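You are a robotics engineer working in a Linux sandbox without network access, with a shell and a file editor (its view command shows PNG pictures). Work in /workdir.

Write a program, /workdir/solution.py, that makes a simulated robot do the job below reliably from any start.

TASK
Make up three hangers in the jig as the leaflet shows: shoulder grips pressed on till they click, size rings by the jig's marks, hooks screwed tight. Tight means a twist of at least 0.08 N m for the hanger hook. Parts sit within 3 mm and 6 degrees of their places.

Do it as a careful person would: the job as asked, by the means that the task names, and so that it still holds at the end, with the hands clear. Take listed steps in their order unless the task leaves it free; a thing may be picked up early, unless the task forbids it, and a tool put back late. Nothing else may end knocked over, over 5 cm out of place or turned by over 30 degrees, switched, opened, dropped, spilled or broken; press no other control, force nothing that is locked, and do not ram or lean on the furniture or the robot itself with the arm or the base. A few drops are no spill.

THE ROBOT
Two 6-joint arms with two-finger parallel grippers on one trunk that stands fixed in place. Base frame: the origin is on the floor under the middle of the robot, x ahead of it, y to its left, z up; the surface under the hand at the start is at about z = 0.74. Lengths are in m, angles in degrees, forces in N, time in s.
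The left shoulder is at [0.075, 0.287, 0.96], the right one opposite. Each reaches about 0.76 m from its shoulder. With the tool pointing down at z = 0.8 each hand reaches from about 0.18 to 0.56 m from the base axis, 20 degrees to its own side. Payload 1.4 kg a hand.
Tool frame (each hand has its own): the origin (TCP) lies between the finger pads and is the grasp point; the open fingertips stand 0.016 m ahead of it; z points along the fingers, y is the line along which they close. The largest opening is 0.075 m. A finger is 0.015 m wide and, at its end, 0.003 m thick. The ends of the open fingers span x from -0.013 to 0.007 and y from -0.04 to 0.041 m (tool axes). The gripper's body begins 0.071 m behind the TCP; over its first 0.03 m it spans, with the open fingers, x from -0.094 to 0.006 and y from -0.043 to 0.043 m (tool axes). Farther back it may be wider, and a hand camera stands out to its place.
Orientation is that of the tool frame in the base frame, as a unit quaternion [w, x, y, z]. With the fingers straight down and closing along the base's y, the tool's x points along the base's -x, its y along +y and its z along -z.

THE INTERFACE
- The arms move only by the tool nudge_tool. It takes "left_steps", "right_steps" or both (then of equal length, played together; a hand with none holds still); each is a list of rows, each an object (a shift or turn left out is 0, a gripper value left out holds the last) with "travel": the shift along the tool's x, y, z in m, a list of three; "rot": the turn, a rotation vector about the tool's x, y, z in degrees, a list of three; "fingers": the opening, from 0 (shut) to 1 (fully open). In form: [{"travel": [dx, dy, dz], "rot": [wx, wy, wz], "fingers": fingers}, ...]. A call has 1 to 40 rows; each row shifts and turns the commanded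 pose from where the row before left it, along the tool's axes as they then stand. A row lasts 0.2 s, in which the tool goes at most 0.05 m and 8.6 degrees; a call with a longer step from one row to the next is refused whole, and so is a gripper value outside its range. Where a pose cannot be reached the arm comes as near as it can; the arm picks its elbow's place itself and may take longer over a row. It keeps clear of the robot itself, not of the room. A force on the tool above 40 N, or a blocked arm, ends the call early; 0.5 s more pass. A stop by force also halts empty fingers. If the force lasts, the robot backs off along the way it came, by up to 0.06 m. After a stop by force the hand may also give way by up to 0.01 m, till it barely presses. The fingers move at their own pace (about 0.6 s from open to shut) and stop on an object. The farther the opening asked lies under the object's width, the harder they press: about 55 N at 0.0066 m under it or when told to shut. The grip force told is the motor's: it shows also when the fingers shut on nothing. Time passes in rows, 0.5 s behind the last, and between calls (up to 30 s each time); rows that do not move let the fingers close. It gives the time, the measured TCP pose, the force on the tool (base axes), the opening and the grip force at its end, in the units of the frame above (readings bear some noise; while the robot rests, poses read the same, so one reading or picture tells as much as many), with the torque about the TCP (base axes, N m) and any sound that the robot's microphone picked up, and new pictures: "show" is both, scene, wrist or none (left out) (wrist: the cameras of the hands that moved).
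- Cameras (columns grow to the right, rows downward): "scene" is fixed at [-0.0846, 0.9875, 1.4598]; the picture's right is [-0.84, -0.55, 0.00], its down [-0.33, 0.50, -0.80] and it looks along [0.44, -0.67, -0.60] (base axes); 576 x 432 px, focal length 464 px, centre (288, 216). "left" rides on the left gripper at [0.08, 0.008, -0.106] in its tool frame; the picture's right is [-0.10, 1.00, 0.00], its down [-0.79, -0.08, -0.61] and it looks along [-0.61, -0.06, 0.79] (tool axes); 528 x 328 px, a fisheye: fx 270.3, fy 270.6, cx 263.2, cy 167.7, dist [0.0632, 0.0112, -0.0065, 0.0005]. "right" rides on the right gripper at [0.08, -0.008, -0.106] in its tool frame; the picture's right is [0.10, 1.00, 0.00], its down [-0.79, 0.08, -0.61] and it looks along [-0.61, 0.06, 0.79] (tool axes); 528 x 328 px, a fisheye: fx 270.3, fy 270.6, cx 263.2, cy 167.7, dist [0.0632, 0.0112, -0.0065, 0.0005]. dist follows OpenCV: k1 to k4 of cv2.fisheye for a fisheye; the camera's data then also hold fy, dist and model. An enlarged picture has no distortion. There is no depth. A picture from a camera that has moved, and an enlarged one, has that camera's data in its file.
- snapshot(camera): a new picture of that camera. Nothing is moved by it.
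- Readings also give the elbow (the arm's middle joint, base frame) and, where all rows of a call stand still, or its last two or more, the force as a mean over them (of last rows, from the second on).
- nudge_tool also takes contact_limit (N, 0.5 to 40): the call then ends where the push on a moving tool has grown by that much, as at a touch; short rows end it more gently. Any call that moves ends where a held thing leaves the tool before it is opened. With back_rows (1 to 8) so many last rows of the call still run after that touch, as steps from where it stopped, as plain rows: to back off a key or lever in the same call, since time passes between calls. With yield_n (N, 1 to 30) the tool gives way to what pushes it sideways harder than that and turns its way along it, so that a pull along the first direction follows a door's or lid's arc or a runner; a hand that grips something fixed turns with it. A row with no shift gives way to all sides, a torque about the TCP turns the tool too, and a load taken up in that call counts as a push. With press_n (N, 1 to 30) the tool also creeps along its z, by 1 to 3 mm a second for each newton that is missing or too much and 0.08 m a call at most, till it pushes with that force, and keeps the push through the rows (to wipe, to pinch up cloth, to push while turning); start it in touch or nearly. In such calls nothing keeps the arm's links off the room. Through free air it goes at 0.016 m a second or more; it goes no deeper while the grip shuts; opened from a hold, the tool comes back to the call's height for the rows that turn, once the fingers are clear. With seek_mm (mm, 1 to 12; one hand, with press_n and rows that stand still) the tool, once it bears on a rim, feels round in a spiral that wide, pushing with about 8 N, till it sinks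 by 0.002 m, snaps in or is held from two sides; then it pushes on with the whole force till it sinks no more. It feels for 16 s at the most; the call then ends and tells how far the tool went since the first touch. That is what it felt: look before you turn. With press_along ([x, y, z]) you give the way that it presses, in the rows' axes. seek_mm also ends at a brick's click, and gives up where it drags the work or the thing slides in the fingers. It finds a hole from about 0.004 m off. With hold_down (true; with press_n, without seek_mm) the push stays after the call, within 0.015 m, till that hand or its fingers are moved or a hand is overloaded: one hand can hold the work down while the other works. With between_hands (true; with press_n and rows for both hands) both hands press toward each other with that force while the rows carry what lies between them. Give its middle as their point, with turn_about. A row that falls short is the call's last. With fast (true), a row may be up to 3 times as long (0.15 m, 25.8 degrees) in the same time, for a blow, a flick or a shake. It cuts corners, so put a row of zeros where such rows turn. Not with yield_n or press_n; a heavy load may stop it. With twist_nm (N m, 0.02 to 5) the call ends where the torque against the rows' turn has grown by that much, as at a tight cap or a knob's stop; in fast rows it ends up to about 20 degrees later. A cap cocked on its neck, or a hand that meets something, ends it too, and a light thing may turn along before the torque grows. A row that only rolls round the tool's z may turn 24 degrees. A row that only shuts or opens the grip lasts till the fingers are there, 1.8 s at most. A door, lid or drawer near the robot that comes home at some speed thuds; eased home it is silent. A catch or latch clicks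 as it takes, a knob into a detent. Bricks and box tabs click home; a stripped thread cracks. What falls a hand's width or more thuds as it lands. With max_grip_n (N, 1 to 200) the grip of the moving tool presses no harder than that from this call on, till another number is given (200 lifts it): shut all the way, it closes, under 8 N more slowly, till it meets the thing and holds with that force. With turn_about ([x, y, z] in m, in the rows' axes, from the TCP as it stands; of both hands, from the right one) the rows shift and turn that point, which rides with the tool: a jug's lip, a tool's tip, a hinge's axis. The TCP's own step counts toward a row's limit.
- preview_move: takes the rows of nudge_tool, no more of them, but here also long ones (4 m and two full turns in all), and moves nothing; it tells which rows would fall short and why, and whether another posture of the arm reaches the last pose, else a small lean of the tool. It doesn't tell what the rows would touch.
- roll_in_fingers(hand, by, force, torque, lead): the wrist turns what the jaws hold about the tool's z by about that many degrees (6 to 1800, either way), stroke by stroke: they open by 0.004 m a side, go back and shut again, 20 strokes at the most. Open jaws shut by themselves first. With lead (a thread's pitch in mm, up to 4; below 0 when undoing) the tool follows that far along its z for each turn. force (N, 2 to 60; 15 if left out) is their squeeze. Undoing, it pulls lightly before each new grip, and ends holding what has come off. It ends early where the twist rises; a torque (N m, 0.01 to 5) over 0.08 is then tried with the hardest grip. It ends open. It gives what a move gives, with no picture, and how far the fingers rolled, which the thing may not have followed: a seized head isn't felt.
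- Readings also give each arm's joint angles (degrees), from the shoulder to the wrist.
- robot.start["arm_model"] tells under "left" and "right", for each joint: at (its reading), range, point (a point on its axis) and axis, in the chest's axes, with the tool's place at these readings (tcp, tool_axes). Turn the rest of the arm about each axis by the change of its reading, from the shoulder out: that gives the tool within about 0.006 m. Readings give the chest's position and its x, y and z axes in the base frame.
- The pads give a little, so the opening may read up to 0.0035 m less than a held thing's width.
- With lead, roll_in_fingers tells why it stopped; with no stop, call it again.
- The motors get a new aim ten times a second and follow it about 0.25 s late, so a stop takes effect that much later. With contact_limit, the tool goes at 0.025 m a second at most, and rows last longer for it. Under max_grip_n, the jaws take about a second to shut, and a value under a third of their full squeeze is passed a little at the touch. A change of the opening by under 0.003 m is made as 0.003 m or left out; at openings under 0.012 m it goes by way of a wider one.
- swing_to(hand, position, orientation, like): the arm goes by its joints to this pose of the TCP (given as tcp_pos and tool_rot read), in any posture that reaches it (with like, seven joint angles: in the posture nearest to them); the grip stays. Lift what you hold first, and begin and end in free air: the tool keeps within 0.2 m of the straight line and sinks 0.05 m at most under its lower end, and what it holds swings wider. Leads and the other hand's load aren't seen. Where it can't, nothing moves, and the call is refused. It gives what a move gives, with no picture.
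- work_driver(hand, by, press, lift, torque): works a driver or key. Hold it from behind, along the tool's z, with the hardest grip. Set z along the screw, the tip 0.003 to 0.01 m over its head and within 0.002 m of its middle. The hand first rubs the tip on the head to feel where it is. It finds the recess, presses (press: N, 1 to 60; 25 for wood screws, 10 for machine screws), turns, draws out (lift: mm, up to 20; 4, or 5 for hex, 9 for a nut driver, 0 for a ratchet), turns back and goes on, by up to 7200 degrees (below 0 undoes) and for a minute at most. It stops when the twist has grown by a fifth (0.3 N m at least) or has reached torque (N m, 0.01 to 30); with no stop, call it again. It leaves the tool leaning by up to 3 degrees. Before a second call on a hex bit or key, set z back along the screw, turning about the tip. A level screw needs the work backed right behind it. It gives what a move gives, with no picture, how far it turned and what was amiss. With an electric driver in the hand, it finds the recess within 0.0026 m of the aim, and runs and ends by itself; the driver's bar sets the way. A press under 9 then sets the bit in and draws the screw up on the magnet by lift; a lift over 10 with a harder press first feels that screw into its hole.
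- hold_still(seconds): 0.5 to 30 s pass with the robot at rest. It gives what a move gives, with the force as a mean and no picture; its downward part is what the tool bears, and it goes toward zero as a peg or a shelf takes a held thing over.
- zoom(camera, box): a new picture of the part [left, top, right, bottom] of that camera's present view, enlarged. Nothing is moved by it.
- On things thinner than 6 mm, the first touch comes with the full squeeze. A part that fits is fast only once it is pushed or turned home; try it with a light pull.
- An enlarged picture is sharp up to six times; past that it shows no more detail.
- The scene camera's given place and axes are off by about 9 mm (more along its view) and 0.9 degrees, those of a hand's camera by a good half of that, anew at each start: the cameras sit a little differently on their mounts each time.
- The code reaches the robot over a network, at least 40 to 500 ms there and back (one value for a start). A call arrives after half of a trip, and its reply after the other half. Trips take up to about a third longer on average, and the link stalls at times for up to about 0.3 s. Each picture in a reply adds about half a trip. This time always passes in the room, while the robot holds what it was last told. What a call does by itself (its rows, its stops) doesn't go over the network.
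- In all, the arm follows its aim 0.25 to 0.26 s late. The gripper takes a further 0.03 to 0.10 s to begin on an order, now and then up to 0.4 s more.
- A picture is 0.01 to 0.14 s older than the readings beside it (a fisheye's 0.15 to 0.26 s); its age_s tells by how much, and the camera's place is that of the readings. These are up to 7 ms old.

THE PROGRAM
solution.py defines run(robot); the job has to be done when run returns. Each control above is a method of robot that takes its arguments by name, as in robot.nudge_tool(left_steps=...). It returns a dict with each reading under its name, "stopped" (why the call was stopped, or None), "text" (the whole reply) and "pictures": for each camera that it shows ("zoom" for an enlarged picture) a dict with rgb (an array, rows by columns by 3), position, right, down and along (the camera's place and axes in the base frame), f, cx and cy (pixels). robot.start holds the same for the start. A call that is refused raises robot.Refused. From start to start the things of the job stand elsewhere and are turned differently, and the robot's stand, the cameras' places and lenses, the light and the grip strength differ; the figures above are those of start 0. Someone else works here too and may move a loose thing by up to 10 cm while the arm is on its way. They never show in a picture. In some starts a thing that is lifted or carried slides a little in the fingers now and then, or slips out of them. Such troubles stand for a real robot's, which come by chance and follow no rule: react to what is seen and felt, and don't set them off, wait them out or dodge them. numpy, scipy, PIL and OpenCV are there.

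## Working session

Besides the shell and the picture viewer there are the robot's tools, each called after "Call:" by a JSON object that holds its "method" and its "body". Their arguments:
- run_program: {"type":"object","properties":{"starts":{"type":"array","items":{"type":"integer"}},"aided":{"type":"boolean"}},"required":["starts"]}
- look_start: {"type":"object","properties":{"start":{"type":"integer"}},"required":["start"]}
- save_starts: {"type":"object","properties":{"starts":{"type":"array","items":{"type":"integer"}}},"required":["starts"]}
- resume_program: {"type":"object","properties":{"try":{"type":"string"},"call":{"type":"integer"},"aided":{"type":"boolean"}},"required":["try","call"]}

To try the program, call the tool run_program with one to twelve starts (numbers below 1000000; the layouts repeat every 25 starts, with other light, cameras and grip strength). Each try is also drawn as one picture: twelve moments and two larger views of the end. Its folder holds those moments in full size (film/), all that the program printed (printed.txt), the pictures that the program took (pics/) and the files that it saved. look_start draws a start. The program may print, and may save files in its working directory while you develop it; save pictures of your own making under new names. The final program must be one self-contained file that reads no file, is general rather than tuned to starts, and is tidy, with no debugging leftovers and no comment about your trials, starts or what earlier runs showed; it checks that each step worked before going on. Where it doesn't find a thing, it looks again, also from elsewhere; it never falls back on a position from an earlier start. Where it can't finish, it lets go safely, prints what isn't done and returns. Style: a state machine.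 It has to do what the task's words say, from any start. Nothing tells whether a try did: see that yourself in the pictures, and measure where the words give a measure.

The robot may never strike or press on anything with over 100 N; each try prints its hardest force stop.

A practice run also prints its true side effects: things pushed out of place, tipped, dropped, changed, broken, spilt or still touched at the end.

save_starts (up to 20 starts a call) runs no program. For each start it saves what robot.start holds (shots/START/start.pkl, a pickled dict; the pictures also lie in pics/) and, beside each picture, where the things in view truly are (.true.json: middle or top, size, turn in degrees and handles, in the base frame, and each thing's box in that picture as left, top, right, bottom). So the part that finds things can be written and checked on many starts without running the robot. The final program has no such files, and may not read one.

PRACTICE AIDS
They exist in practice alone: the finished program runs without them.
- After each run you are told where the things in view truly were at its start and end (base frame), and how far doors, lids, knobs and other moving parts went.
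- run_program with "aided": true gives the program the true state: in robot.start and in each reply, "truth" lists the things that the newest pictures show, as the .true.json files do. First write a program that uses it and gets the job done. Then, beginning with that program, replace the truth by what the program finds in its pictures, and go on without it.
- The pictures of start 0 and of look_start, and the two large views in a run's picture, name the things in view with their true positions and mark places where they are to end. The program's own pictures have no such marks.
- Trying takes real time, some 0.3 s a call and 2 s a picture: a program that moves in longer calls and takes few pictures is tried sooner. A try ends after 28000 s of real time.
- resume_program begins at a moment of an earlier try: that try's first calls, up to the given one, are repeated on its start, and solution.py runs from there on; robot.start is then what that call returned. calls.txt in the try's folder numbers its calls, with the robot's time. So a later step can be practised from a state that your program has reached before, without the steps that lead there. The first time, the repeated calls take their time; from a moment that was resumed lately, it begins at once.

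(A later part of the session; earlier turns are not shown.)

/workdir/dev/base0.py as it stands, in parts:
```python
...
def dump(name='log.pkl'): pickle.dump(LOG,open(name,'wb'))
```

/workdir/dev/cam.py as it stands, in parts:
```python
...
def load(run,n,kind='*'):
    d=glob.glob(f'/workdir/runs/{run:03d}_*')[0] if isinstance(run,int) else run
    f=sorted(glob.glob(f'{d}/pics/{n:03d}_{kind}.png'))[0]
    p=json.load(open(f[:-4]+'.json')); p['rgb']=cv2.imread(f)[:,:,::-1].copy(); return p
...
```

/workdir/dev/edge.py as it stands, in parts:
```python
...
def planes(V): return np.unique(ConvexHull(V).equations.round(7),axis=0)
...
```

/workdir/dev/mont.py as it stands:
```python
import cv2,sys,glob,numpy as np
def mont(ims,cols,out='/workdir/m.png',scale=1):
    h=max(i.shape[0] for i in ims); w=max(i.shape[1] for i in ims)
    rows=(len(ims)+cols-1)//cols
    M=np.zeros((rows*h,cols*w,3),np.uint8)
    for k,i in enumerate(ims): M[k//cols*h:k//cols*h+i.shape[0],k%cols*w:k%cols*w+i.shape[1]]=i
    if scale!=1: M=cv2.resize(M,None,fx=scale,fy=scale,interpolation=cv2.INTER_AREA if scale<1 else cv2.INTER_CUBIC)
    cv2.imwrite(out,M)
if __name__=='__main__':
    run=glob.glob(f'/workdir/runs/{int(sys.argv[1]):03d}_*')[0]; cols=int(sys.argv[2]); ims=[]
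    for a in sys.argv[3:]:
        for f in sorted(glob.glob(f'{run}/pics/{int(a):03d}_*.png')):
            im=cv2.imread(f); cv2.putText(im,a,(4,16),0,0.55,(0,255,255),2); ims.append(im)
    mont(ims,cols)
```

```bash
cd /workdir; mkdir -p src; cat > src/a_geometry.py <<'E'
import itertools

import cv2
import numpy as np
from scipy.spatial import ConvexHull
from scipy.spatial.transform import Rotation

MM = 0.001
DEG = np.pi / 180


# ---------------------------------------------------------------- poses

def unit(v):
    v = np.asarray(v, float)
    return v / (np.linalg.norm(v, axis=-1, keepdims=True) + 1e-12)


def rx(deg):
    c, s = np.cos(deg * DEG), np.sin(deg * DEG)
    return np.array([[1, 0, 0, 0], [0, c, -s, 0], [0, s, c, 0], [0, 0, 0, 1.0]])


def ry(deg):
    c, s = np.cos(deg * DEG), np.sin(deg * DEG)
    return np.array([[c, 0, s, 0], [0, 1, 0, 0], [-s, 0, c, 0], [0, 0, 0, 1.0]])


def rz(deg):
    c, s = np.cos(deg * DEG), np.sin(deg * DEG)
    return np.array([[c, -s, 0, 0], [s, c, 0, 0], [0, 0, 1, 0], [0, 0, 0, 1.0]])


def shift(x=0.0, y=0.0, z=0.0):
    pose = np.eye(4)
    pose[:3, 3] = x, y, z
    return pose


def inverse(pose):
    out = np.eye(4)
    out[:3, :3] = pose[:3, :3].T
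    out[:3, 3] = -pose[:3, :3].T @ pose[:3, 3]
    return out


def carry(pose, points):
    return np.asarray(points, float) @ pose[:3, :3].T + pose[:3, 3]


def from_step(step):
    """Pose of a step: a shift (m) and a rotation vector (rad)."""
    pose = shift(*step[:3])
    pose[:3, :3] = cv2.Rodrigues(np.array(step[3:], float))[0]
    return pose


def step_between(a, b):
    """The step that leads from pose a to pose b, in the axes of a."""
    pose = inverse(a) @ b
    return np.r_[pose[:3, 3], Rotation.from_matrix(pose[:3, :3]).as_rotvec()]


def heading(axis):
    return np.arctan2(axis[1], axis[0]) / DEG


def wrap(deg, period=360):
    return (deg + period / 2) % period - period / 2


def angle_between(a, b):
    return np.arccos(np.clip(unit(a) @ unit(b), -1, 1)) / DEG


# ---------------------------------------------------------------- arm kinematics

SIDE = {'left': 1, 'right': -1}
JOINT_LOW = np.array([-148, -88, 2, -88, 2, -118.0])
JOINT_HIGH = np.array([173, 118, 175, 88, 178, 118.0])
SHOULDER_OUT, UPPER_ARM, FOREARM, FOREARM_OFF = 0.02, 0.264, 0.245, 0.06
WRIST, HAND, HAND_OFF = 0.0739, 0.1663, 0.044


def arm_base(hand):
    return np.array([0.06, 0.3 * SIDE[hand], 0.96])


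def link_poses(q, hand):
    """Poses of the six links; the last one is the tool frame."""
    s = SIDE[hand]
    steps = (shift(*arm_base(hand)) @ rz(-s * q[0]),
             shift(SHOULDER_OUT) @ ry(q[1]),
             shift(z=UPPER_ARM) @ ry(q[2]),
             shift(-FOREARM_OFF, 0, FOREARM) @ ry(q[3]),
             shift(z=WRIST) @ rx(-s * (q[4] - 90)),
             shift(z=HAND) @ rz(-s * q[5]) @ shift(HAND_OFF))
    return list(itertools.accumulate(steps, np.matmul))


def forward(q, hand):
    return link_poses(q, hand)[-1]


def joints_for(pose, hand):
    """Joint angles (degrees) that give this tool pose; NaN where it is out of reach."""
    s = SIDE[hand]
    wrist = carry(pose, [-HAND_OFF, 0, -HAND]) - arm_base(hand)
    pan = heading(wrist)
    local = rz(-pan) @ pose
    pitch = np.arctan2(local[0, 2], local[2, 2]) / DEG % 360
    lean = np.arcsin(np.clip(-local[1, 2], -1, 1)) / DEG
    roll = heading((rx(-lean) @ ry(-pitch) @ local)[:, 0])
    out = np.hypot(*wrist[:2]) - SHOULDER_OUT - WRIST * np.sin(pitch * DEG)
    up = wrist[2] - WRIST * np.cos(pitch * DEG)
    fore = np.hypot(FOREARM, FOREARM_OFF)
    c = (out * out + up * up - UPPER_ARM ** 2 - fore ** 2) / (2 * UPPER_ARM * fore)
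    if abs(c) > 1:
        return np.full(6, np.nan)
    bend = np.arccos(c)
    shoulder = (np.arctan2(out, up) - np.arctan2(fore * np.sin(bend), UPPER_ARM + fore * c)) / DEG
    elbow = (bend + np.arctan2(FOREARM_OFF, FOREARM)) / DEG
    return np.array([-s * pan, shoulder, elbow, pitch - shoulder - elbow, 90 - s * lean, -s * roll])


def jacobian(q, hand, point=None):
    """Velocity (m) of a point that rides with the tool, and turn (rad), per degree of each joint."""
    links, s = link_poses(q, hand), SIDE[hand]
    point = links[5][:3, 3] if point is None else point
    links[5] = links[5] @ shift(-HAND_OFF)
    axes = np.array([sign * link[:3, k] for link, k, sign in zip(links, (2, 1, 1, 1, 0, 2), (-s, 1, 1, 1, -s, -s))])
    arms = point - np.array([link[:3, 3] for link in links])
    return np.vstack([np.cross(axes, arms).T, axes.T]) * DEG


E
cat > src/b_vision.py <<'E'
# ---------------------------------------------------------------- pictures

class View:
    """One picture with its lens; `pose` is where the camera is taken to be."""

    def __init__(self, picture):
        self.rgb = picture['rgb']
        self.smooth = cv2.GaussianBlur(self.rgb.astype(np.float32), (0, 0), 0.8)
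        u, _, v = np.linalg.svd(np.array([picture[k] for k in ('right', 'down', 'along')], float).T)
        self.pose = shift(*picture['position'])
        self.pose[:3, :3] = u @ v
        self.focal = np.array([picture['f'], picture.get('fy', picture['f'])])
        self.centre = np.array([picture['cx'], picture['cy']]) - 0.5
        self.dist = np.array(picture['dist']) if picture.get('model') == 'fisheye' else None

    def _stretch(self, theta):
        t2, k = theta * theta, self.dist
        return 1 + t2 * (k[0] + t2 * (k[1] + t2 * (k[2] + t2 * k[3])))

    def pixels(self, points):
        """Pixels of points given in the camera's frame."""
        if self.dist is None:
            return points[..., :2] / np.maximum(points[..., 2:], 1e-4) * self.focal + self.centre
        radius = np.hypot(points[..., 0], points[..., 1]) + 1e-12
        theta = np.minimum(np.arctan2(radius, points[..., 2]), 1.6)
        return points[..., :2] * (theta * self._stretch(theta) / radius)[..., None] * self.focal + self.centre

    def project(self, points):
        return self.pixels(carry(inverse(self.pose), points))

    def rays(self, pixels):
        flat = (np.asarray(pixels, float) - self.centre) / self.focal
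        if self.dist is None:
            local = np.concatenate([flat, np.ones_like(flat[..., :1])], -1)
        else:
            radius = np.linalg.norm(flat, axis=-1, keepdims=True) + 1e-12
            theta = radius
            for _ in range(6):
                theta = radius / self._stretch(theta)
            local = np.concatenate([flat * np.sin(theta) / radius, np.cos(theta)], -1)
        return unit(local) @ self.pose[:3, :3].T

    def on_level(self, pixels, z):
        rays = self.rays(pixels)
        return self.pose[:3, 3] + rays * (z - self.pose[2, 3]) / np.minimum(rays[..., 2:], -1e-3)

    def inside(self, pixels, margin=2):
        size = np.array(self.rgb.shape[1::-1])
        return ((pixels >= margin) & (pixels <= size - 1 - margin)).all(-1)

    def sample(self, pixels, image=None):
        """Interpolated values at pixels of shape (n, m, 2)."""
        pixels = pixels.astype(np.float32)
        return cv2.remap(self.smooth if image is None else image, pixels[..., 0], pixels[..., 1],
                         cv2.INTER_LINEAR, borderMode=cv2.BORDER_REPLICATE)


# ---------------------------------------------------------------- shapes

class Solid:
    """A convex body, as far as it hides things."""

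    def __init__(self, corners):
        self.corners = np.array(corners, float)
        self.planes = np.unique(ConvexHull(self.corners).equations.round(6), axis=0)
        self.middle = (self.corners.min(0) + self.corners.max(0)) / 2
        self.radius = np.linalg.norm(self.corners - self.middle, axis=1).max()

    def hides(self, eye, points, margin):
        """Which points lie behind the body, grown by the margin, as seen from the eye."""
        back = eye - points
        along = np.clip(((self.middle - points) * back).sum(1) / (back * back).sum(1), 0, 1)
        near = np.linalg.norm(points + along[:, None] * back - self.middle, axis=1) < self.radius + abs(margin)
        out = np.zeros(len(points), bool)
        if near.any():
            height = points[near] @ self.planes[:, :3].T + self.planes[:, 3] - margin
            rate = back[near] @ self.planes[:, :3].T
            rate[rate == 0] = 1e-12
            enter = np.where(rate < 0, -height / rate, 0).max(1)
            leave = np.where(rate > 0, -height / rate, 1).min(1)
            out[near] = np.maximum(enter, 0) < np.minimum(leave, 1)
        return out

    def distance(self, points):
        """A lower bound of each point's distance from the body; negative inside."""
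        return (points @ self.planes[:, :3].T + self.planes[:, 3]).max(-1)


def extrude(outline, axis, low, high):
    """Corners (m) of an outline (mm) drawn out along an axis."""
    outline = np.array(outline, float)
    return np.vstack([np.insert(outline, axis, end, 1) for end in (low, high)]) * MM


def rectangle(a0, a1, b0, b1):
    return [(a0, b0), (a1, b0), (a1, b1), (a0, b1)]


def block(x0, x1, y0, y1, z0, z1):
    return extrude(rectangle(x0, x1, y0, y1), 2, z0, z1)


def prism_edges(corners):
    n = len(corners) // 2
    pairs = [(i + k, (i + 1) % n + k) for k in (0, n) for i in range(n)] + [(i, i + n) for i in range(n)]
    return [corners[[a, b]] for a, b in pairs]


class Shape:
    """A thing's solids and the edges that it shows in a picture."""

    def __init__(self, solids, edges=(), spacing=2 * MM):
        self.solids = [Solid(corners) for corners in solids]
        self.corners = np.vstack([solid.corners for solid in self.solids])
        points, tangents = [np.zeros((0, 3))], [np.zeros((0, 3))]
        for a, b in edges:
            count = max(1, int(round(np.linalg.norm(b - a) / spacing)))
            points.append(a + (b - a) * ((np.arange(count) + 0.5) / count)[:, None])
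            tangents.append(np.tile(unit(b - a), (count, 1)))
        self.points, self.tangents = np.vstack(points), np.vstack(tangents)

    def hides(self, eye, points, margin):
        out = np.zeros(len(points), bool)
        for solid in self.solids:
            out |= solid.hides(eye, points, margin)
        return out

    def outline(self, eye):
        """Edge points and their directions that an eye (in the thing's frame) sees."""
        seen = ~self.hides(eye, self.points, -0.15 * MM)
        return self.points[seen], self.tangents[seen]


def unhidden(view, points, screens, margin=0.7 * MM):
    """Which points are in the picture and not behind a screen, that is a (shape, pose)."""
    seen = view.inside(view.project(points), 4)
    for shape, pose in screens:
        back = inverse(pose)
        seen[seen] = ~shape.hides(carry(back, view.pose[:3, 3]), carry(back, points[seen]), margin)
    return seen


# ---------------------------------------------------------------- fitting shapes to pictures

class Trace:
    """The edges of a picture that lie near a shape's outline."""

    def __init__(self, view, shape, pose, screens, reach, most=700):
        self.view, self.to_camera = view, inverse(view.pose)
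        points, tangents = shape.outline(carry(inverse(pose), view.pose[:3, 3]))
        seen = np.flatnonzero(unhidden(view, carry(pose, points), screens))
        if len(seen) > most:
            seen = seen[np.linspace(0, len(seen) - 1, most).astype(int)]
        points, tangents = points[seen], tangents[seen]
        pixels = view.project(carry(pose, points))
        along = view.project(carry(pose, points + tangents * 1e-5)) - pixels
        length = np.linalg.norm(along, axis=1)
        keep = length > 0.25 * np.median(length) if len(length) else np.zeros(0, bool)
        self.points, self.pixels, along = points[keep], pixels[keep], unit(along[keep])
        self.normals = np.c_[-along[:, 1], along[:, 0]]
        self.offsets = self.strength = np.zeros((len(self.points), 1))
        if len(self.points):
            self._find_edges(along, reach)

    def _find_edges(self, along, reach):
        steps = np.arange(-reach - 1.5, reach + 1.6, 0.5)
        line = self.pixels[:, None] + steps[:, None] * self.normals[:, None]
        strands = [self.view.sample(line + k * along[:, None]) for k in (-1.5, 0, 1.5)]
        profile = sum(strands) / 3
        across = np.linalg.norm(profile[:, 2:] - profile[:, :-2], axis=2)
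        lengthwise = np.linalg.norm(strands[2] - strands[0], axis=2)[:, 2:-2] / 3
        before, here, after = across[:, :-2], across[:, 1:-1], across[:, 2:]
        peak = (here >= before) & (here > after) & (lengthwise < 0.6 * here)
        contrast = here / (0.5 * profile[:, 2:-2].mean(2) + 40)
        strength = np.where(peak, np.clip((contrast - 0.02) / 0.07, 0, 1), 0)
        offsets = steps[2:-2] + 0.25 * (after - before) / np.maximum(2 * here - before - after, 1e-3)
        best = np.argsort(-strength + 1e-3 * abs(steps[2:-2]), axis=1)[:, :6]
        self.offsets, self.strength = np.take_along_axis(offsets, best, 1), np.take_along_axis(strength, best, 1)

    def pull(self, pose, width):
        """Per point: how far the edge lies off (px), a weight, and the change per step of the pose."""
        placed = self.to_camera @ pose
        local = carry(placed, self.points)
        pixels = self.view.pixels(local)
        gaps = self.offsets - ((pixels - self.pixels) * self.normals).sum(1)[:, None]
        likely = self.strength * np.exp(-0.5 * (gaps / width) ** 2)
        total = likely.sum(1) + 1e-9
        slope = np.stack([((self.view.pixels(local + 1e-6 * axis) - pixels) * self.normals).sum(1) * 1e6
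                          for axis in placed[:3, :3].T], 1)
        return (likely * gaps).sum(1) / total, total / (total + 0.25), np.c_[slope, np.cross(self.points, slope)]


class Fit:
    """A shape's pose fitted to pictures, from a guess whose doubt is given per axis of the shape (m, rad)."""

    def __init__(self, shape, views, guess, doubt, screens=(), reaches=(8, 4, 2), start=None, most=700):
        doubt = np.asarray(doubt, float)
        prior = np.diag(doubt ** -2.0) if doubt.ndim == 1 else np.linalg.inv(doubt)
        self.pose = guess if start is None else start
        self.information, self.support, self.count = np.zeros((6, 6)), 0.0, 0
        for reach in reaches:
            traces = [Trace(view, shape, self.pose, screens, reach, most) for view in views]
            self.count = sum(len(trace.points) for trace in traces)
            if self.count < 8:
                self.support = 0.0
                break
            for width in np.geomspace(reach / 2, max(reach / 5, 0.6), 4):
                gaps, weights, slopes = map(np.concatenate, zip(*(t.pull(self.pose, width) for t in traces)))
                weights = weights / (max(width / 2, 0.4) ** 2 * max(1.0, weights.sum() / 50))
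                self.information = slopes.T @ (slopes * weights[:, None])
                pull = slopes.T @ (weights * gaps) - prior @ step_between(guess, self.pose)
                self.pose = self.pose @ from_step(np.linalg.solve(self.information + prior, pull))
            self.support = np.concatenate([t.pull(self.pose, 0.8)[1] for t in traces]).mean() / 0.8
        self.covariance = np.linalg.inv(self.information + prior)


def best_shifts(view, shape, pose, screens, reach, count=3):
    """Shifts (px) of a shape's outline within the reach that lay it best on the picture's edges."""
    trace = Trace(view, shape, pose, screens, 1, 400)
    if len(trace.points) < 8:
        return []
    light = 0.5 * view.smooth.mean(2) + 40
    gx, gy = (cv2.Sobel(view.smooth, cv2.CV_32F, a, b, scale=1 / 8) for a, b in ((1, 0), (0, 1)))
    bins = np.round(np.arctan2(trace.normals[:, 1], trace.normals[:, 0]) * 8 / np.pi).astype(int) % 8
    score = np.zeros((2 * reach + 1, 2 * reach + 1), np.float32)
    for k in np.unique(bins):
        c, s = np.float32(np.cos(k * np.pi / 8)), np.float32(np.sin(k * np.pi / 8))
        edge = np.linalg.norm(c * gx + s * gy, axis=2) - 1.5 * np.linalg.norm(c * gy - s * gx, axis=2)
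        edge = cv2.dilate(np.clip((edge / light - 0.02) / 0.08, 0, 1), np.ones((3, 3)))
        edge = np.pad(cv2.GaussianBlur(edge, (0, 0), 1.2), reach, constant_values=edge.mean())
        for u, v in np.round(trace.pixels[bins == k]).astype(int):
            score += edge[v:v + 2 * reach + 1, u:u + 2 * reach + 1]
    rows, cols = np.nonzero(score == cv2.dilate(score, np.ones((9, 9))))
    order = np.argsort(-score[rows, cols])[:count]
    return [(trace.pixels.mean(0), np.array([cols[i], rows[i]]) - reach) for i in order]


def search_fit(shape, view, guess, doubt, screens, reach, count=3):
    """Like Fit, for a guess that may be up to `reach` pixels off."""
    fits = [Fit(shape, [view], guess, doubt, screens)]
    eye = shift(*view.pose[:3, 3])
    for middle, offset in best_shifts(view, shape, guess, screens, reach, count):
        turn = np.cross(view.rays(middle), view.rays(middle + offset))
        start = eye @ from_step(np.r_[0, 0, 0, turn]) @ inverse(eye) @ guess
        fits.append(Fit(shape, [view], guess, doubt, screens, (10, 6, 4, 2), start))
    return max(fits, key=lambda fit: fit.support)


E
cat > dev/lib.py <<'E'
import glob,json,pickle,sys,time
_src=''.join(open(f).read() for f in sorted(glob.glob('/workdir/src/[a-y]_*.py')))
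exec(compile(_src,'/workdir/dev/_all.py','exec')); open('/workdir/dev/_all.py','w').write(_src)
from mont import mont
np.set_printoptions(precision=2,suppress=True,linewidth=200)
def rundir(run,start='*'): return sorted(glob.glob(f'/workdir/runs/{run:03d}_start{start}'))[0]
def loadpic(run,n,kind='*',start='*'):
    f=sorted(glob.glob(f'{rundir(run,start)}/pics/{n:03d}_{kind}.png'))[0]
    p=json.load(open(f[:-4]+'.json')); p['rgb']=cv2.imread(f)[:,:,::-1].copy(); return p
def overlay(view,items,s=1,screens=(),im=None,col=(0,255,0)):
    if im is None: im=cv2.resize(view.rgb[:,:,::-1],None,fx=s,fy=s,interpolation=cv2.INTER_CUBIC)
    for shape,pose in items:
        P=carry(pose,shape.outline(carry(inverse(pose),view.pose[:3,3]))[0]); P=P[unhidden(view,P,screens)]
        uv=np.round((view.project(P)+.5)*s-.5).astype(int); im[uv[:,1],uv[:,0]]=col
    return im
def wire(view,corners,im,s=1,col=(0,200,255)):
    H=ConvexHull(corners)
    for i,(tri,nb) in enumerate(zip(H.simplices,H.neighbors)):
        for k in range(3):
            if H.equations[i,:3]@H.equations[nb[k],:3]<0.999:
                a,b=corners[np.delete(tri,k)]; uv=(view.project(a+(b-a)*np.linspace(0,1,12)[:,None])+.5)*s-.5
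                cv2.polylines(im,[np.round(uv.clip(-5000,5000)).astype(np.int32)],False,col,1)
    return im
E
cat > src/c_parts.py <<'E'
# ---------------------------------------------------------------- the things of the job (outlines in mm)

def make_jig():
    """Origin: middle of the plate's underside; x runs across the slots, y along them."""
    prisms = []
    for s in (-1, 1):
        prisms.append(block(-94.8, 94.8, s * 142.2, s * 195, 10, 28.3))
        stop = [(180.5, 28.3), (195, 28.3), (195, 38.1), (184.7, 38.1), (180.5, 33.1)]
        prisms.append(extrude([(s * y, z) for y, z in stop], 0, -94.8, 94.8))
        for a, b in ((-99.9, -76.5), (-63.5, -6.5), (6.5, 63.5), (76.5, 99.9)):
            post = [(a, 10), (b, 10), (b, 66.5), (b - 3.8, 74.5), (a + 3.8, 74.5), (a, 66.5)]
            prisms.append(extrude(post, 1, s * 75 - 6.85, s * 75 + 6.85))
    plate = block(-104.5, 104.5, -197.8, 197.8, 1, 10)
    edges = [edge for corners in prisms for edge in prism_edges(corners)] + prism_edges(plate)[4:8]
    return Shape(prisms + [plate], edges)


JIG = make_jig()
E
cat > dev/t5.py <<'E'
from lib import *
from scipy.optimize import least_squares
def fing(gap):
    out=[]
    for s in(-1,1):
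        g=gap/2/MM
        out.append(np.array([(8,g-1,17),(-14,g-1,17),(8,g+4,17),(-14,g+4,17),(8,g-1,-71),(-90,g-1,-71),(8,g+33,-71),(-90,g+33,-71)])*[1,s,1]*MM)
    return Shape(out+[block(-94,8,-70,70,-100,-62)])
F=fing(.075)
def mount(h):
    s=SIDE[h]; r=unit([-.0975*s,.9952,0]); a=unit([-.609,-.0597*s,.791]); M=shift(.08,.008*s,-.106); M[:3,:3]=np.c_[r,np.cross(a,r),a]; u,_,v=np.linalg.svd(M[:3,:3]); M[:3,:3]=u@v; return M
def rpose(r,h):
    q=r[h+'_tool_rot']; P=shift(*r[h+'_tcp_pos']); P[:3,:3]=Rotation.from_quat([*q[1:],q[0]]).as_matrix(); return P
if __name__=='__main__':
  for st,J0 in((0,(.446,.22)),(1,(.61,.075))):
    J,data=pickle.load(open(rundir(5,st)+'/cal.pkl','rb')); jig=shift(*J0,.74); ims=[]; out=[]
    for h in('left','right'):
        obs=[]; x=np.zeros(6); t0=time.time()
        for d in data:
            if d['hand']!=h: continue
            v=View(d['fish']); z=View(d['zoom']); q=joints_for(v.pose@inverse(mount(h)),h)
            v.pose=z.pose=forward(q+x,h)@mount(h); scr=[(F,forward(q+x,h))]
            f=search_fit(JIG,v,jig,[.05]*3+[.1]*3,scr,45 if len(obs)<4 else 20,5)
            f=Fit(JIG,[v],jig,[.05]*3+[.1]*3,scr,(3,2,2),f.pose)
            g=Fit(JIG,[z],jig,[.05]*3+[.1]*3,scr,(4,2,2),f.pose)
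            C=inverse(f.pose)@v.pose; Cz=inverse(g.pose)@v.pose; e=step_between(C,Cz)
            print(st,h,round(f.support,2),f.count,round(g.support,2),e[:3]/MM,e[3:]/DEG,x) if len(obs)%6==0 or f.support<.5 else 0
            if f.support>.5:
                obs.append((q,C)); out.append(dict(hand=h,q=q,qa=d['qa'],cmd=d['cmd'],qr=np.delete(d['r'][h+'_joint angles'],2),tool=rpose(d['r'],h),C=C,Cz=Cz,I=f.information,Iz=g.information,sup=(f.support,g.support)))
                x=least_squares(lambda x:np.r_[np.concatenate([step_between(jig@C,forward(q+x,h)@mount(h))/[.006,.006,.006,.01,.01,.01] for q,C in obs]),x/2],x).x
            if len(ims)<6 and (f.support<.5 or len(obs)%12==0): ims.append(wire(v,carry(scr[0][1],F.solids[0].corners),overlay(v,[(JIG,f.pose)],1,scr)))
        print(time.time()-t0)
    pickle.dump(out,open(f'cal{st}.pkl','wb'))
    if st==0: mont(ims,3)
E
cd dev; rm ../m.png; python3 t5.py
```

```text
0 left 0.83 700 0.85 [ 0.11 -0.99  1.49] [-0.06 -0.12 -0.04] [0. 0. 0. 0. 0. 0.]
0 left 0.76 648 0.83 [-0.09 -1.87  1.21] [-0.21 -0.04  0.04] [ 0.71  1.6  -2.27  3.71  1.63  1.47]
0 left 0.79 697 0.86 [-0.61 -0.56  0.52] [-0.04  0.04  0.05] [ 0.07  1.8  -2.6   3.99  2.17  0.89]
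0 left 0.82 700 0.87 [-0.24 -0.73  0.39] [-0.1  -0.01  0.01] [ 0.11  1.87 -2.63  3.96  2.13  0.9 ]
0 left 0.82 660 0.86 [ 0.01 -0.87  0.21] [-0.11 -0.04 -0.02] [ 0.23  1.93 -2.81  4.03  2.05  0.99]
0 left 0.84 677 0.82 [-0.83 -0.79 -0.14] [-0.09  0.09  0.05] [ 0.24  2.01 -2.91  3.98  2.07  1.04]
0 left 0.79 700 0.83 [ 0.22 -0.33  0.38] [-0.05 -0.09 -0.03] [ 0.31  2.   -2.85  3.97  2.04  1.09]
0 left 0.86 700 0.87 [-0.24 -0.05 -0.02] [ 0.03 -0.    0.01] [ 0.31  1.97 -2.77  3.93  2.03  1.09]
33.07010865211487
0 right 0.78 700 0.87 [ 0.09 -0.43  1.03] [-0.04 -0.06  0.07] [0. 0. 0. 0. 0. 0.]
0 right 0.86 685 0.92 [-0.16 -0.09 -0.04] [0.01 0.01 0.01] [-0.63  2.53 -0.92  1.7  -0.11  1.33]
0 right 0.91 700 0.9 [-0.4  -0.41 -0.07] [-0.05  0.03  0.01] [-0.61  2.82 -1.48  2.06 -0.05  1.41]
0 right 0.8 700 0.89 [ 0.16 -0.31 -0.24] [-0.02 -0.09 -0.04] [-0.74  2.98 -1.81  2.19 -0.05  1.36]
0 right 0.85 700 0.86 [-0.52 -0.02  0.24] [0.02 0.06 0.03] [-0.64  3.02 -1.92  2.28 -0.05  1.42]
15.771686553955078
1 left 0.87 700 0.89 [-0.2  -0.7   0.92] [-0.08 -0.05 -0.02] [0. 0. 0. 0. 0. 0.]
1 left 0.87 700 0.88 [-0.17 -0.9   0.3 ] [-0.12 -0.02  0.01] [-1.87  4.61 -5.83  5.84 -0.74 -4.28]
1 left 0.83 700 0.9 [-0.41  0.48 -0.47] [ 0.09  0.01 -0.01] [-2.07  5.38 -7.45  6.69 -0.7  -4.64]
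1 left 0.84 700 0.86 [ 0.59 -0.56  0.46] [-0.05 -0.15 -0.  ] [-2.02  5.68 -7.79  6.84 -0.69 -4.6 ]
1 left 0.84 699 0.89 [ 0.08 -1.1  -0.1 ] [-0.17 -0.06  0.01] [-2.03  5.53 -7.46  6.63 -0.76 -4.62]
1 left 0.81 700 0.88 [ 0.17 -0.09 -0.4 ] [ 0.   -0.09 -0.  ] [-1.85  5.75 -7.93  6.89 -0.73 -4.46]
1 left 0.88 699 0.89 [ 0.2  -0.84  0.39] [-0.11 -0.1   0.01] [-1.84  5.77 -7.98  6.89 -0.74 -4.44]
1 left 0.87 700 0.88 [-0.02 -0.08 -0.26] [ 0.02 -0.05  0.03] [-1.83  5.91 -8.26  7.05 -0.76 -4.42]
42.12781262397766
1 right 0.52 700 0.49 [-0.95 -3.68  1.95] [-0.3   0.12  0.1 ] [0. 0. 0. 0. 0. 0.]
1 right 0.86 700 0.87 [-0.02  0.23  0.05] [ 0.06 -0.06  0.01] [-0.37  5.28 -4.86  2.21  1.87 -1.15]
1 right 0.79 700 0.82 [-1.26 -0.79  1.12] [-0.08  0.13  0.12] [-0.97  6.05 -6.67  3.66  1.76 -1.69]
1 right 0.85 700 0.84 [-0.   -0.09 -0.03] [ 0.01 -0.03 -0.02] [-0.66  6.76 -8.09  4.66  1.98 -1.4 ]
1 right 0.83 700 0.81 [-0.44  0.1   0.06] [ 0.03  0.07 -0.  ] [-0.7   7.05 -8.64  5.04  2.01 -1.46]
18.674720525741577
```

```bash
cd /workdir/dev; cat > t6.py <<'E'
from t5 import *
for st,J0 in((0,(.446,.22)),(1,(.61,.075))):
  J,data=pickle.load(open(rundir(5,st)+'/cal.pkl','rb')); out=pickle.load(open(f'cal{st}.pkl','rb')); assert len(out)==len(data)
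  for h in('left','right'):
    for key,ck in(('fish','C'),('zoom','Cz')):
        H=0;b=0
        for d,o in zip(data,out):
            if d['hand']!=h or o['sup'][0]<.7: continue
            v=View(d[key]); v.pose=o[ck]; scr=[(F,o[ck]@inverse(mount(h)))]
            t=Trace(v,JIG,np.eye(4),scr,2,1500); g,w,S=t.pull(np.eye(4),.7)
            m=(t.pixels-v.centre)/v.focal; r2=(m*m).sum(1); n=t.normals
            A=np.c_[m[:,0]*n[:,0]*v.focal[0],m[:,1]*n[:,1]*v.focal[1],n[:,0],n[:,1],(m*n).sum(1)*r2*v.focal[0]]
            Z=np.c_[S,A]; M=Z.T@(Z*w[:,None]); y=Z.T@(w*g); K=M[6:,:6]@np.linalg.inv(M[:6,:6]); H=H+M[6:,6:]-K@M[:6,6:]; b=b+y[6:]-K@y[:6]
        print(st,h,key,'dfx% dfy% dcx dcy k1%',np.linalg.solve(H,b)*[100,100,1,1,100])
E
python3 t6.py
cat > t7.py <<'E'
from t5 import *
import sys
def torque(q,h):
    # gravity moment per joint for unit-ish masses
    L=link_poses(q,h); out=np.zeros(6)
    for k,m,c in((1,1.3,(0,0,.13)),(2,1.0,(-.04,0,.12)),(3,.45,(0,0,.05)),(4,.4,(0,0,.02)),(5,.7,(-.04,0,-.09))):
        Jc=jacobian(q,h,carry(L[k],c))[2]/DEG; Jc[k+1:]=0; out+=-9.81*m*Jc
    return out
for st,J0 in((0,(.446,.22)),(1,(.61,.075))):
  out=[o for o in pickle.load(open(f'cal{st}.pkl','rb')) if o['sup'][0]>.7]
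  for o in out: o['tau']=torque(o['q'],o['hand']); o['dir']=np.tanh((o['qr']-o['qa'])/2)
  for terms in ('','g','gb','gs','gsb','gsbl'):
    def f(x,raw=False):
        jig=shift(J0[0]+x[0],J0[1]+x[1],.74+x[3]*0)@rz(x[2]); res=[]; X=x[4:].reshape(2,-1,6)
        for o in out:
            h=o['hand']; y=X[int(h=='right')]; q=o['q']+y[0]
            if 'g' in terms: q=q+y[2]*o['tau']
            if 'b' in terms: q=q+y[3]*o['dir']
            if 's' in terms: q=q+y[4]*(o['q']-[0,40,70,50,90,0])/50
            B=np.eye(4)
            if 'l' in terms: B=shift(*arm_base(h))@from_step(y[5]*[MM,MM,MM,DEG,DEG,DEG])@shift(*-arm_base(h))
            C=B@forward(q,h)@mount(h)@from_step(y[1]*[MM,MM,MM,DEG,DEG,DEG]); 
            tip=inverse(mount(h))
            res.append(step_between(jig@o['Cz']@tip,C@tip)/[MM,MM,MM,DEG,DEG,DEG])
        if raw: return np.array(res)
        return np.r_[(np.array(res)/[1,1,1,.2,.2,.2]).ravel(),(X/np.array([[3]*6,[5,5,5,.6,.6,.6],[2]*6,[1]*6,[1]*6,[3,3,3,.5,.5,.5]])).ravel(),x[3]]
    r=least_squares(f,np.zeros(4+72),max_nfev=5,x_scale='jac'); e=f(r.x,True)
    print(st,terms,'rms',e.std(0),'jig',(J0+r.x[:2])*1000,r.x[2].round(2))
    if terms in('g','gsbl'): print(r.x[4:].reshape(2,-1,6).transpose(1,0,2).reshape(-1,12)[:3 if terms=='g' else 6])
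print(np.array([o['tau'] for o in out]).std(0),np.array([o['tau'] for o in out]).mean(0)); print(np.array([o['q']-o['qr'] for o in out]).std(0),np.array([o['q']-o['qr'] for o in out]).mean(0))
E
time python3 t7.py
```

```text
0 left fish dfx% dfy% dcx dcy k1% [-0.14 -0.21 -0.76 -0.07  0.03]
0 left zoom dfx% dfy% dcx dcy k1% [-0.12 -0.01  0.06 -0.31 -0.01]
0 right fish dfx% dfy% dcx dcy k1% [-0.72 -0.8  -0.67 -1.05  0.05]
0 right zoom dfx% dfy% dcx dcy k1% [-0.27 -0.31  0.2   1.24 -0.25]
1 left fish dfx% dfy% dcx dcy k1% [-0.14 -0.19 -1.02  0.37 -0.08]
1 left zoom dfx% dfy% dcx dcy k1% [ 0.    0.03 -0.03  0.91 -0.13]
1 right fish dfx% dfy% dcx dcy k1% [-0.06 -0.19 -0.85  0.78 -0.05]
1 right zoom dfx% dfy% dcx dcy k1% [-0.01  0.02  0.04  0.61 -0.12]
0  rms [6.33 3.3  7.04 1.91 1.7  1.43] jig [445.99 219.96] -0.0
0 g rms [6.23 3.22 6.9  1.83 1.67 1.43] jig [445.98 219.96] -0.0
[[-0.03  0.05  0.06  0.1   0.08  0.03 -0.04  0.1   0.11  0.1   0.03  0.1 ]
 [-0.02 -0.14 -0.22  0.09  0.02 -0.03 -0.07 -0.34  0.49  0.1  -0.06  0.09]
 [ 0.    0.01  0.01  0.17 -0.07 -0.44  0.    0.01  0.02  0.2   0.13 -0.6 ]]
0 gb rms [6.23 3.2  6.89 1.83 1.67 1.44] jig [445.98 219.96] -0.0
0 gs rms [6.11 3.2  7.06 1.79 1.65 1.42] jig [445.98 219.96] -0.0
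0 gsb rms [6.11 3.19 7.05 1.79 1.65 1.42] jig [445.98 219.96] -0.0
0 gsbl rms [5.92 3.16 6.61 1.78 1.62 1.41] jig [445.99 219.96] -0.0
[[-0.03  0.04  0.05  0.08  0.07  0.03 -0.04  0.08  0.09  0.09  0.02  0.09]
 [-0.02 -0.11 -0.19  0.08  0.02 -0.02 -0.04 -0.27  0.4   0.08 -0.05  0.07]
 [-0.    0.01  0.01  0.14 -0.06 -0.38  0.    0.01  0.02  0.17  0.09 -0.51]
 [-0.   -0.01  0.01 -0.01 -0.    0.   -0.    0.01  0.    0.   -0.   -0.  ]
 [-0.05 -0.08  0.06  0.13  0.01 -0.   -0.04 -0.02 -0.03  0.1  -0.04  0.  ]
 [-0.05  0.11  0.08  0.07  0.04  0.03  0.13 -0.1  -0.52 -0.08  0.09 -0.04]]
1  rms [ 8.79 11.88  7.24  2.79  1.83  1.9 ] jig [609.38  74.68] 0.07
1 g rms [ 8.84 12.12  7.26  2.71  1.79  1.89] jig [609.44  74.71] 0.06
[[-0.02  0.06  0.06  0.07  0.03 -0.1  -0.04  0.08  0.05  0.04  0.1  -0.04]
 [ 0.39 -0.09  0.3   0.09 -0.02  0.07 -0.27 -0.17  0.78  0.08 -0.06 -0.07]
 [ 0.    0.01  0.01  0.16 -0.07 -0.49  0.    0.01  0.01  0.06  0.07 -0.25]]
1 gb rms [ 8.81 12.1   7.25  2.71  1.79  1.89] jig [609.44  74.71] 0.06
1 gs rms [ 8.71 11.97  7.25  2.7   1.78  1.92] jig [609.46  74.72] 0.06
1 gsb rms [ 8.68 11.96  7.24  2.69  1.78  1.92] jig [609.46  74.72] 0.06
1 gsbl rms [ 8.46 11.7   6.99  2.68  1.77  1.93] jig [609.54  74.76] 0.05
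[[-0.02  0.05  0.05  0.06  0.02 -0.09 -0.03  0.06  0.04  0.03  0.08 -0.03]
 [ 0.32 -0.07  0.24  0.07 -0.02  0.06 -0.22 -0.14  0.64  0.07 -0.05 -0.06]
 [ 0.    0.01  0.01  0.13 -0.06 -0.41 -0.    0.01  0.01  0.05  0.06 -0.21]
 [-0.01 -0.01  0.    0.    0.01 -0.01 -0.02 -0.01  0.   -0.    0.01  0.  ]
 [-0.05 -0.09  0.01  0.09  0.03 -0.01 -0.04  0.03 -0.04  0.02 -0.01 -0.01]
 [ 0.39  0.35 -0.15  0.05  0.05  0.02  0.6   0.03 -0.43 -0.09  0.05 -0.03]]
[0.   1.79 0.16 0.18 0.15 0.01] [ 0.   10.06  5.45  0.46  0.01 -0.  ]
[0.06 0.16 0.26 0.12 0.04 0.09] [ 0.04  0.1  -0.21  0.08  0.03  0.06]
real	3m2.503s
user	3m3.437s
sys	0m0.178s
```

```bash
cd /workdir/dev; cat > t8.py <<'E'
from t5 import *
import lib
out=pickle.load(open('cal0.pkl','rb'))+pickle.load(open('cal1.pkl','rb'))
names=['SHOULDER_OUT','UPPER_ARM','FOREARM','FOREARM_OFF','WRIST','HAND','HAND_OFF']; G=forward.__globals__; g0=np.array([G[n] for n in names])
def f(g):
    G.update(zip(names,g)); return np.concatenate([forward(o['qr'],o['hand'])[:3,3]-o['tool'][:3,3] for o in out])
r=least_squares(f,g0,method='lm'); print(r.x*1000,r.fun.std()*1000); f(g0)
e=np.array([step_between(forward(o['qr'],o['hand']),o['tool']) for o in out]); print(e.std(0)/[MM,MM,MM,DEG,DEG,DEG],e.mean(0)/[MM,MM,MM,DEG,DEG,DEG])
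e=np.array([step_between(forward(o['q'],o['hand']),o['tool']) for o in out]); print(e.std(0)/[MM,MM,MM,DEG,DEG,DEG],e.mean(0)/[MM,MM,MM,DEG,DEG,DEG])
E
python3 t8.py
cat > t7.py <<'E'
from t5 import *
U=np.array([MM,MM,MM,DEG,DEG,DEG])
def torque(q,h):
    L=link_poses(q,h); out=np.zeros(6)
    for k,m,c in((1,1.3,(0,0,.13)),(2,1.0,(-.04,0,.12)),(3,.45,(0,0,.05)),(4,.4,(0,0,.02)),(5,.7,(-.04,0,-.09))):
        Jc=jacobian(q,h,carry(L[k],c))[2]/DEG; Jc[k+1:]=0; out+=-9.81*m*Jc
    return out
def adj(T):
    R=T[:3,:3]; p=T[:3,3]; return np.block([[R,np.cross(p,R.T).T],[np.zeros((3,3)),R]])
def run(st,J0,terms,show=False):
    out=[o for o in pickle.load(open(f'cal{st}.pkl','rb')) if o['sup'][0]>.7]
    for o in out: o['q']=o['qr']; o['tau']=torque(o['q'],o['hand']); o['dir']=np.tanh((o['qr']-o['qa'])/2)
    sig=np.r_[.05,.05,2,1e-2,np.tile(np.ravel([[3]*6,[5,5,5,.6,.6,.6],[2]*6,[1]*6,[2]*6,[3,3,3,.5,.5,.5],[1]*6,[1]*6]),2)]; x=np.zeros(len(sig))
    for it in range(5):
        jig=shift(J0[0]+x[0],J0[1]+x[1],.74+x[3])@rz(x[2]); X=x[4:].reshape(2,-1,6); A=[];E=[];Q=[]
        for o in out:
            h=o['hand']; k=int(h=='right'); y=X[k]; s=(o['q']-[0,40,70,50,90,0])/50
            fe={0:np.ones(6),2:o['tau']*('g' in terms),3:o['dir']*('b' in terms),4:s*('s' in terms),6:s*s*('2' in terms),7:np.tanh(o['tau']/.05)*('p' in terms)}
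            q=o['q']+sum(y[i]*v for i,v in fe.items()); B=shift(*arm_base(h))@from_step(y[5]*U)@shift(*-arm_base(h))
            T=B@forward(q,h); C=T@from_step(y[1]*U); M=jig@o['Cz']@inverse(mount(h))
            a=np.zeros((6,2,8,6)); R=T[:3,:3].T; Jq=np.kron(np.eye(2),R)@jacobian(q,h)
            for i,v in fe.items(): a[:,k,i]=Jq*v
            a[:,k,1]=np.diag(U); a[:,k,5]=adj(inverse(T)@shift(*arm_base(h)))*U*('l' in terms)
            aj=-adj(inverse(T)@jig)[:,[0,1,5,2]]*[1,1,DEG,1]
            A.append(np.c_[aj,a.reshape(6,-1)]/U[:,None]); E.append(step_between(C,M)/U); Q.append(np.linalg.solve(Jq,step_between(C,M)))
        W=np.array([1,1,1,5,5,5]); A_=(np.array(A)*W[:,None]).reshape(-1,len(x)); e=(np.array(E)*W).ravel()
        x+=np.linalg.solve(A_.T@A_+np.diag(sig**-2.),A_.T@e-x/sig**2)
    print(st,terms,'rms',np.std(E,0),'jq',np.std(Q,0),'jig',(J0+x[:2])*1000,x[2].round(2),(x[3]*1000).round(1))
    if show:
        for n,row in zip(['off','mount','g','b','s','base','2','p'],x[4:].reshape(2,-1,6).transpose(1,0,2).reshape(-1,12)):
            if row.any(): print('   ',n,row)
    return out,np.array(Q)
if __name__=='__main__':
  for st,J0 in((0,(.446,.22)),(1,(.61,.075))):
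    for terms in ('','g','s','gs','gp','gsp','gspb','gsp2','gspl'): run(st,J0,terms,terms in('gp','gsp'))
E
time python3 t7.py
```

```text
[ 20.03 264.04 244.96  59.95  74.04 166.25  44.03] 0.24178226167657188
[0.25 0.24 0.24 0.06 0.06 0.06] [ 0.03 -0.02  0.08  0.   -0.    0.01]
[0.45 0.47 0.3  0.05 0.06 0.06] [ 0.52  0.13  0.26 -0.01  0.02  0.03]
0  rms [0.84 0.81 0.93 0.19 0.25 0.15] jq [0.16 0.2  0.35 0.29 0.24 0.16] jig [432.49 223.37] 0.33 4.4
0 g rms [0.78 0.75 0.87 0.16 0.22 0.15] jq [0.15 0.18 0.32 0.22 0.23 0.16] jig [432.86 223.44] 0.31 4.0
0 s rms [0.72 0.69 0.9  0.16 0.21 0.15] jq [0.17 0.15 0.28 0.23 0.23 0.14] jig [433.12 222.9 ] 0.25 7.0
0 gs rms [0.72 0.69 0.87 0.16 0.21 0.15] jq [0.16 0.15 0.26 0.2  0.23 0.14] jig [433.27 223.14] 0.27 5.9
0 gp rms [0.73 0.71 0.87 0.16 0.21 0.14] jq [0.15 0.19 0.34 0.23 0.23 0.15] jig [432.93 223.4 ] 0.31 3.6
    off [ 0.08 -0.42  0.38  2.59  1.96  1.1   0.17  0.01 -1.61  2.92 -0.02  1.89]
    mount [ 5.71 -0.74 -5.27  0.24  0.49 -0.04 -5.27  3.94 10.59  0.04  0.07  0.03]
    g [ 0.    0.02  0.02  0.19 -1.19  0.07  0.    0.02  0.29  0.35 -0.63  0.07]
    p [ 0.   -0.05  0.04  0.15  0.14  0.33  0.    0.   -0.18  0.18  0.21  0.37]
0 gsp rms [0.68 0.67 0.87 0.16 0.2  0.14] jq [0.16 0.14 0.26 0.2  0.23 0.13] jig [433.45 223.07] 0.26 5.6
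    off [ 0.15 -1.4   0.2   3.    1.97  1.1   0.37  0.04 -1.62  3.25 -0.05  1.89]
    mount [ 5.87 -0.76 -6.36  0.24  0.5  -0.04 -4.97  3.87  9.38  0.08  0.11  0.03]
    g [ 0.    0.12  0.01 -0.15  0.05  0.03  0.    0.03  0.23  0.13  0.9  -0.02]
    s [-0.21 -0.89 -0.22 -0.48  0.65 -0.01 -0.26  0.02  0.02 -0.26  0.78 -0.08]
    p [ 0.   -0.16  0.02  0.15  0.14  0.15  0.    0.   -0.18  0.23  0.23 -0.11]
0 gspb rms [0.56 0.54 0.75 0.16 0.17 0.09] jq [0.13 0.16 0.3  0.2  0.22 0.13] jig [433.45 223.03] 0.25 5.9
0 gsp2 rms [0.68 0.62 0.84 0.15 0.19 0.14] jq [0.16 0.15 0.27 0.2  0.23 0.13] jig [433.45 222.93] 0.24 5.9
0 gspl rms [0.64 0.59 0.58 0.07 0.09 0.12] jq [0.12 0.11 0.19 0.13 0.08 0.06] jig [432.86 222.32] 0.17 4.7
1  rms [1.08 0.95 0.8  0.14 0.17 0.15] jq [0.17 0.64 1.24 0.69 0.16 0.13] jig [580.62  73.72] 0.43 6.7
1 g rms [1.02 0.87 0.75 0.13 0.13 0.15] jq [0.15 0.62 1.19 0.66 0.11 0.12] jig [580.37  74.12] 0.47 7.2
1 s rms [0.92 0.87 0.76 0.12 0.12 0.16] jq [0.14 0.54 1.03 0.56 0.11 0.13] jig [580.36  74.52] 0.5 8.6
1 gs rms [0.91 0.85 0.72 0.12 0.12 0.16] jq [0.14 0.56 1.07 0.59 0.11 0.13] jig [580.56  74.87] 0.53 8.0
1 gp rms [1.02 0.87 0.75 0.12 0.13 0.15] jq [0.15 0.62 1.2  0.67 0.1  0.11] jig [580.37  74.08] 0.46 7.1
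    off [-0.75 -0.18  0.98  4.32 -0.62 -2.8   1.17  0.02 -1.11  3.88  2.37 -0.21]
    mount [ 1.44 -0.69  0.26 -0.2   0.09  0.12 -1.2   0.66 13.15  0.31  0.59 -0.02]
    g [ 0.    0.02 -0.34  0.76  0.31  0.01  0.    0.02 -0.1   1.09  0.45  0.06]
    p [ 0.   -0.02  0.11  0.8   0.05  0.07  0.    0.   -0.12  0.44  0.03  0.28]
1 gsp rms [0.9  0.85 0.72 0.11 0.12 0.15] jq [0.14 0.54 1.05 0.58 0.1  0.13] jig [580.95  74.52] 0.5 7.9
    off [-0.71  0.05  0.77  4.39 -0.63 -2.81  1.49 -0.46 -0.73  3.83  2.34 -0.23]
    mount [ 1.62 -0.76 -1.42 -0.22  0.1   0.12 -0.99  0.47 11.13  0.32  0.59 -0.01]
    g [ 0.    0.01 -0.31  0.44  0.91 -0.21  0.    0.11 -0.26  1.21  0.61 -0.07]
    s [-0.28 -0.18 -0.22 -0.33  0.3  -0.14 -0.43 -0.41  0.21  0.17  0.08 -0.11]
    p [ 0.    0.01  0.09  0.76  0.07 -1.01  0.   -0.05 -0.08  0.44  0.07 -0.38]
1 gspb rms [0.77 0.78 0.46 0.09 0.11 0.13] jq [0.12 0.55 1.07 0.59 0.08 0.13] jig [580.98  74.77] 0.55 7.7
1 gsp2 rms [0.82 0.8  0.7  0.11 0.12 0.16] jq [0.13 0.53 1.02 0.56 0.1  0.12] jig [581.22  74.63] 0.5 7.6
1 gspl rms [0.88 0.84 0.66 0.1  0.1  0.14] jq [0.14 0.6  1.19 0.64 0.08 0.11] jig [580.55  74.33] 0.53 8.9
real	0m9.812s
user	0m16.699s
sys	0m0.104s
```

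```bash
cd /workdir/dev; cat > t9.py <<'E'
from t7 import *
for st,J0 in((0,(.446,.22)),(1,(.61,.075))):
    run(st,J0,'l',True); run(st,J0,'gpbl',True); run(st,J0,'gspb2l',True)
E
python3 t9.py
```

```text
0 l rms [0.74 0.71 0.67 0.15 0.16 0.14] jq [0.14 0.15 0.28 0.25 0.14 0.08] jig [432.44 221.85] 0.16 4.8
    off [ 0.27  0.55  0.68  2.52  1.78  1.31  0.05 -0.16  0.23  3.07 -0.64  2.11]
    mount [ 5.75 -0.82 -6.32  0.25  0.55  0.08 -5.21  3.58  8.57 -0.06  0.04  0.03]
    base [-0.01  0.4   0.21  0.11 -0.96 -0.03  0.06 -0.4  -0.64 -0.66 -0.48  0.  ]
0 gpbl rms [0.44 0.45 0.38 0.06 0.07 0.07] jq [0.08 0.12 0.23 0.15 0.06 0.06] jig [432.95 222.05] 0.15 4.5
    off [ 0.3   0.45  0.27  2.74  1.81  1.26 -0.02 -0.15 -0.02  2.75 -0.65  2.03]
    mount [ 5.99 -0.68 -4.16  0.25  0.64  0.01 -4.86  3.91  8.62 -0.06  0.1   0.05]
    g [ 0.    0.06  0.    0.33  0.58  0.    0.    0.04 -0.01  0.36 -0.22 -0.02]
    b [-0.11 -0.08 -0.   -0.06 -0.06 -0.05 -0.14 -0.07  0.02  0.   -0.06 -0.1 ]
    base [ 0.03  0.43  0.6   0.   -1.33 -0.01  0.02 -0.44 -1.   -0.5  -0.6  -0.  ]
    p [ 0.    0.05  0.03  0.11  0.08  0.    0.   -0.02 -0.    0.28  0.09 -0.1 ]
0 gspb2l rms [0.41 0.4  0.35 0.06 0.06 0.06] jq [0.08 0.11 0.21 0.14 0.06 0.06] jig [432.79 221.97] 0.16 5.2
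    off [ 0.32  0.29  0.57  2.88  1.8   1.24 -0.24  0.27 -0.41  2.84 -0.7   2.01]
    mount [ 5.99 -0.74 -4.81  0.26  0.61 -0.01 -4.73  3.93  7.98 -0.06  0.12  0.05]
    g [ 0.    0.06 -0.05  0.34 -0.27 -0.01  0.   -0.01  0.08  0.12  0.41 -0.05]
    b [-0.11 -0.07  0.01 -0.04 -0.06 -0.05 -0.14 -0.08  0.02  0.   -0.04 -0.09]
    s [-0.04 -0.25 -0.06 -0.19 -0.46 -0.01  0.69  0.1  -0.19 -0.2   0.38 -0.06]
    base [ 0.03  0.34  0.41  0.02 -1.32 -0.01  0.02 -0.34 -0.88 -0.49 -0.62 -0.  ]
    2 [-0.16 -0.04 -0.12 -0.18  0.07  0.01 -0.45 -0.05  0.08 -0.11  0.34  0.03]
    p [ 0.    0.03  0.06  0.08  0.07 -0.06  0.    0.03 -0.05  0.28  0.13 -0.23]
1 l rms [1.05 0.93 0.81 0.13 0.14 0.15] jq [0.15 0.7  1.39 0.76 0.14 0.11] jig [580.59  73.32] 0.46 7.6
    off [-0.81 -0.01 -0.78  5.4  -0.79 -2.86  0.91  0.01 -1.4   4.5   2.18 -0.39]
    mount [ 1.41 -0.49 -1.53 -0.19  0.07  0.11 -1.09  0.27 10.72  0.2   0.57 -0.  ]
    base [ 0.36 -1.35 -1.08  0.19 -0.01  0.03 -0.25  1.36  0.39 -0.38  0.11  0.02]
1 gpbl rms [0.78 0.77 0.4  0.08 0.09 0.11] jq [0.12 0.62 1.24 0.67 0.06 0.1 ] jig [580.68  73.44] 0.49 9.0
    off [-0.84 -0.15  0.19  4.73 -0.76 -2.83  0.92  0.03 -0.73  3.99  2.21 -0.43]
    mount [ 1.6  -0.56 -0.94 -0.19  0.12  0.12 -0.87  0.16 10.61  0.26  0.54 -0.01]
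    g [ 0.    0.06 -0.23  0.73  0.37 -0.05  0.    0.05 -0.21  0.99  0.37  0.04]
    b [-0.1  -0.1   0.   -0.02 -0.1  -0.08 -0.13 -0.06  0.04 -0.02 -0.07 -0.08]
    base [ 0.35 -1.48 -0.85  0.   -0.53  0.03 -0.24  1.49  0.04 -0.01 -0.18  0.02]
    p [ 0.   -0.02  0.02  0.68  0.09 -0.25  0.    0.   -0.08  0.44  0.05  0.17]
1 gspb2l rms [0.63 0.71 0.33 0.08 0.09 0.11] jq [0.1  0.59 1.17 0.64 0.06 0.09] jig [580.87  74.71] 0.6 8.2
    off [-0.93  0.32 -0.38  4.99 -0.79 -2.85  1.09  0.56 -0.9   3.64  2.16 -0.45]
    mount [ 1.7  -0.54 -1.06 -0.21  0.13  0.13 -0.85  0.13 10.36  0.25  0.54 -0.02]
    g [ 0.   -0.   -0.09  0.07  0.71 -0.04  0.    0.03 -0.19  1.25 -0.28 -0.04]
    b [-0.1  -0.1   0.02 -0.01 -0.09 -0.09 -0.14 -0.06  0.04 -0.04 -0.06 -0.06]
    s [-0.42 -0.06 -0.47 -0.61  0.17 -0.02 -0.08  0.08  0.16  0.47 -0.21 -0.21]
    base [ 0.39 -1.28 -1.65  0.02 -0.46  0.03 -0.29  1.29  0.92  0.01 -0.23  0.03]
    2 [ 0.57 -0.45  0.3  -0.26  0.31  0.02 -0.04 -0.07  0.09 -0.47  0.5   0.09]
    p [ 0.    0.04 -0.04  0.7   0.1  -0.21  0.    0.06 -0.1   0.41  0.11 -0.22]
```

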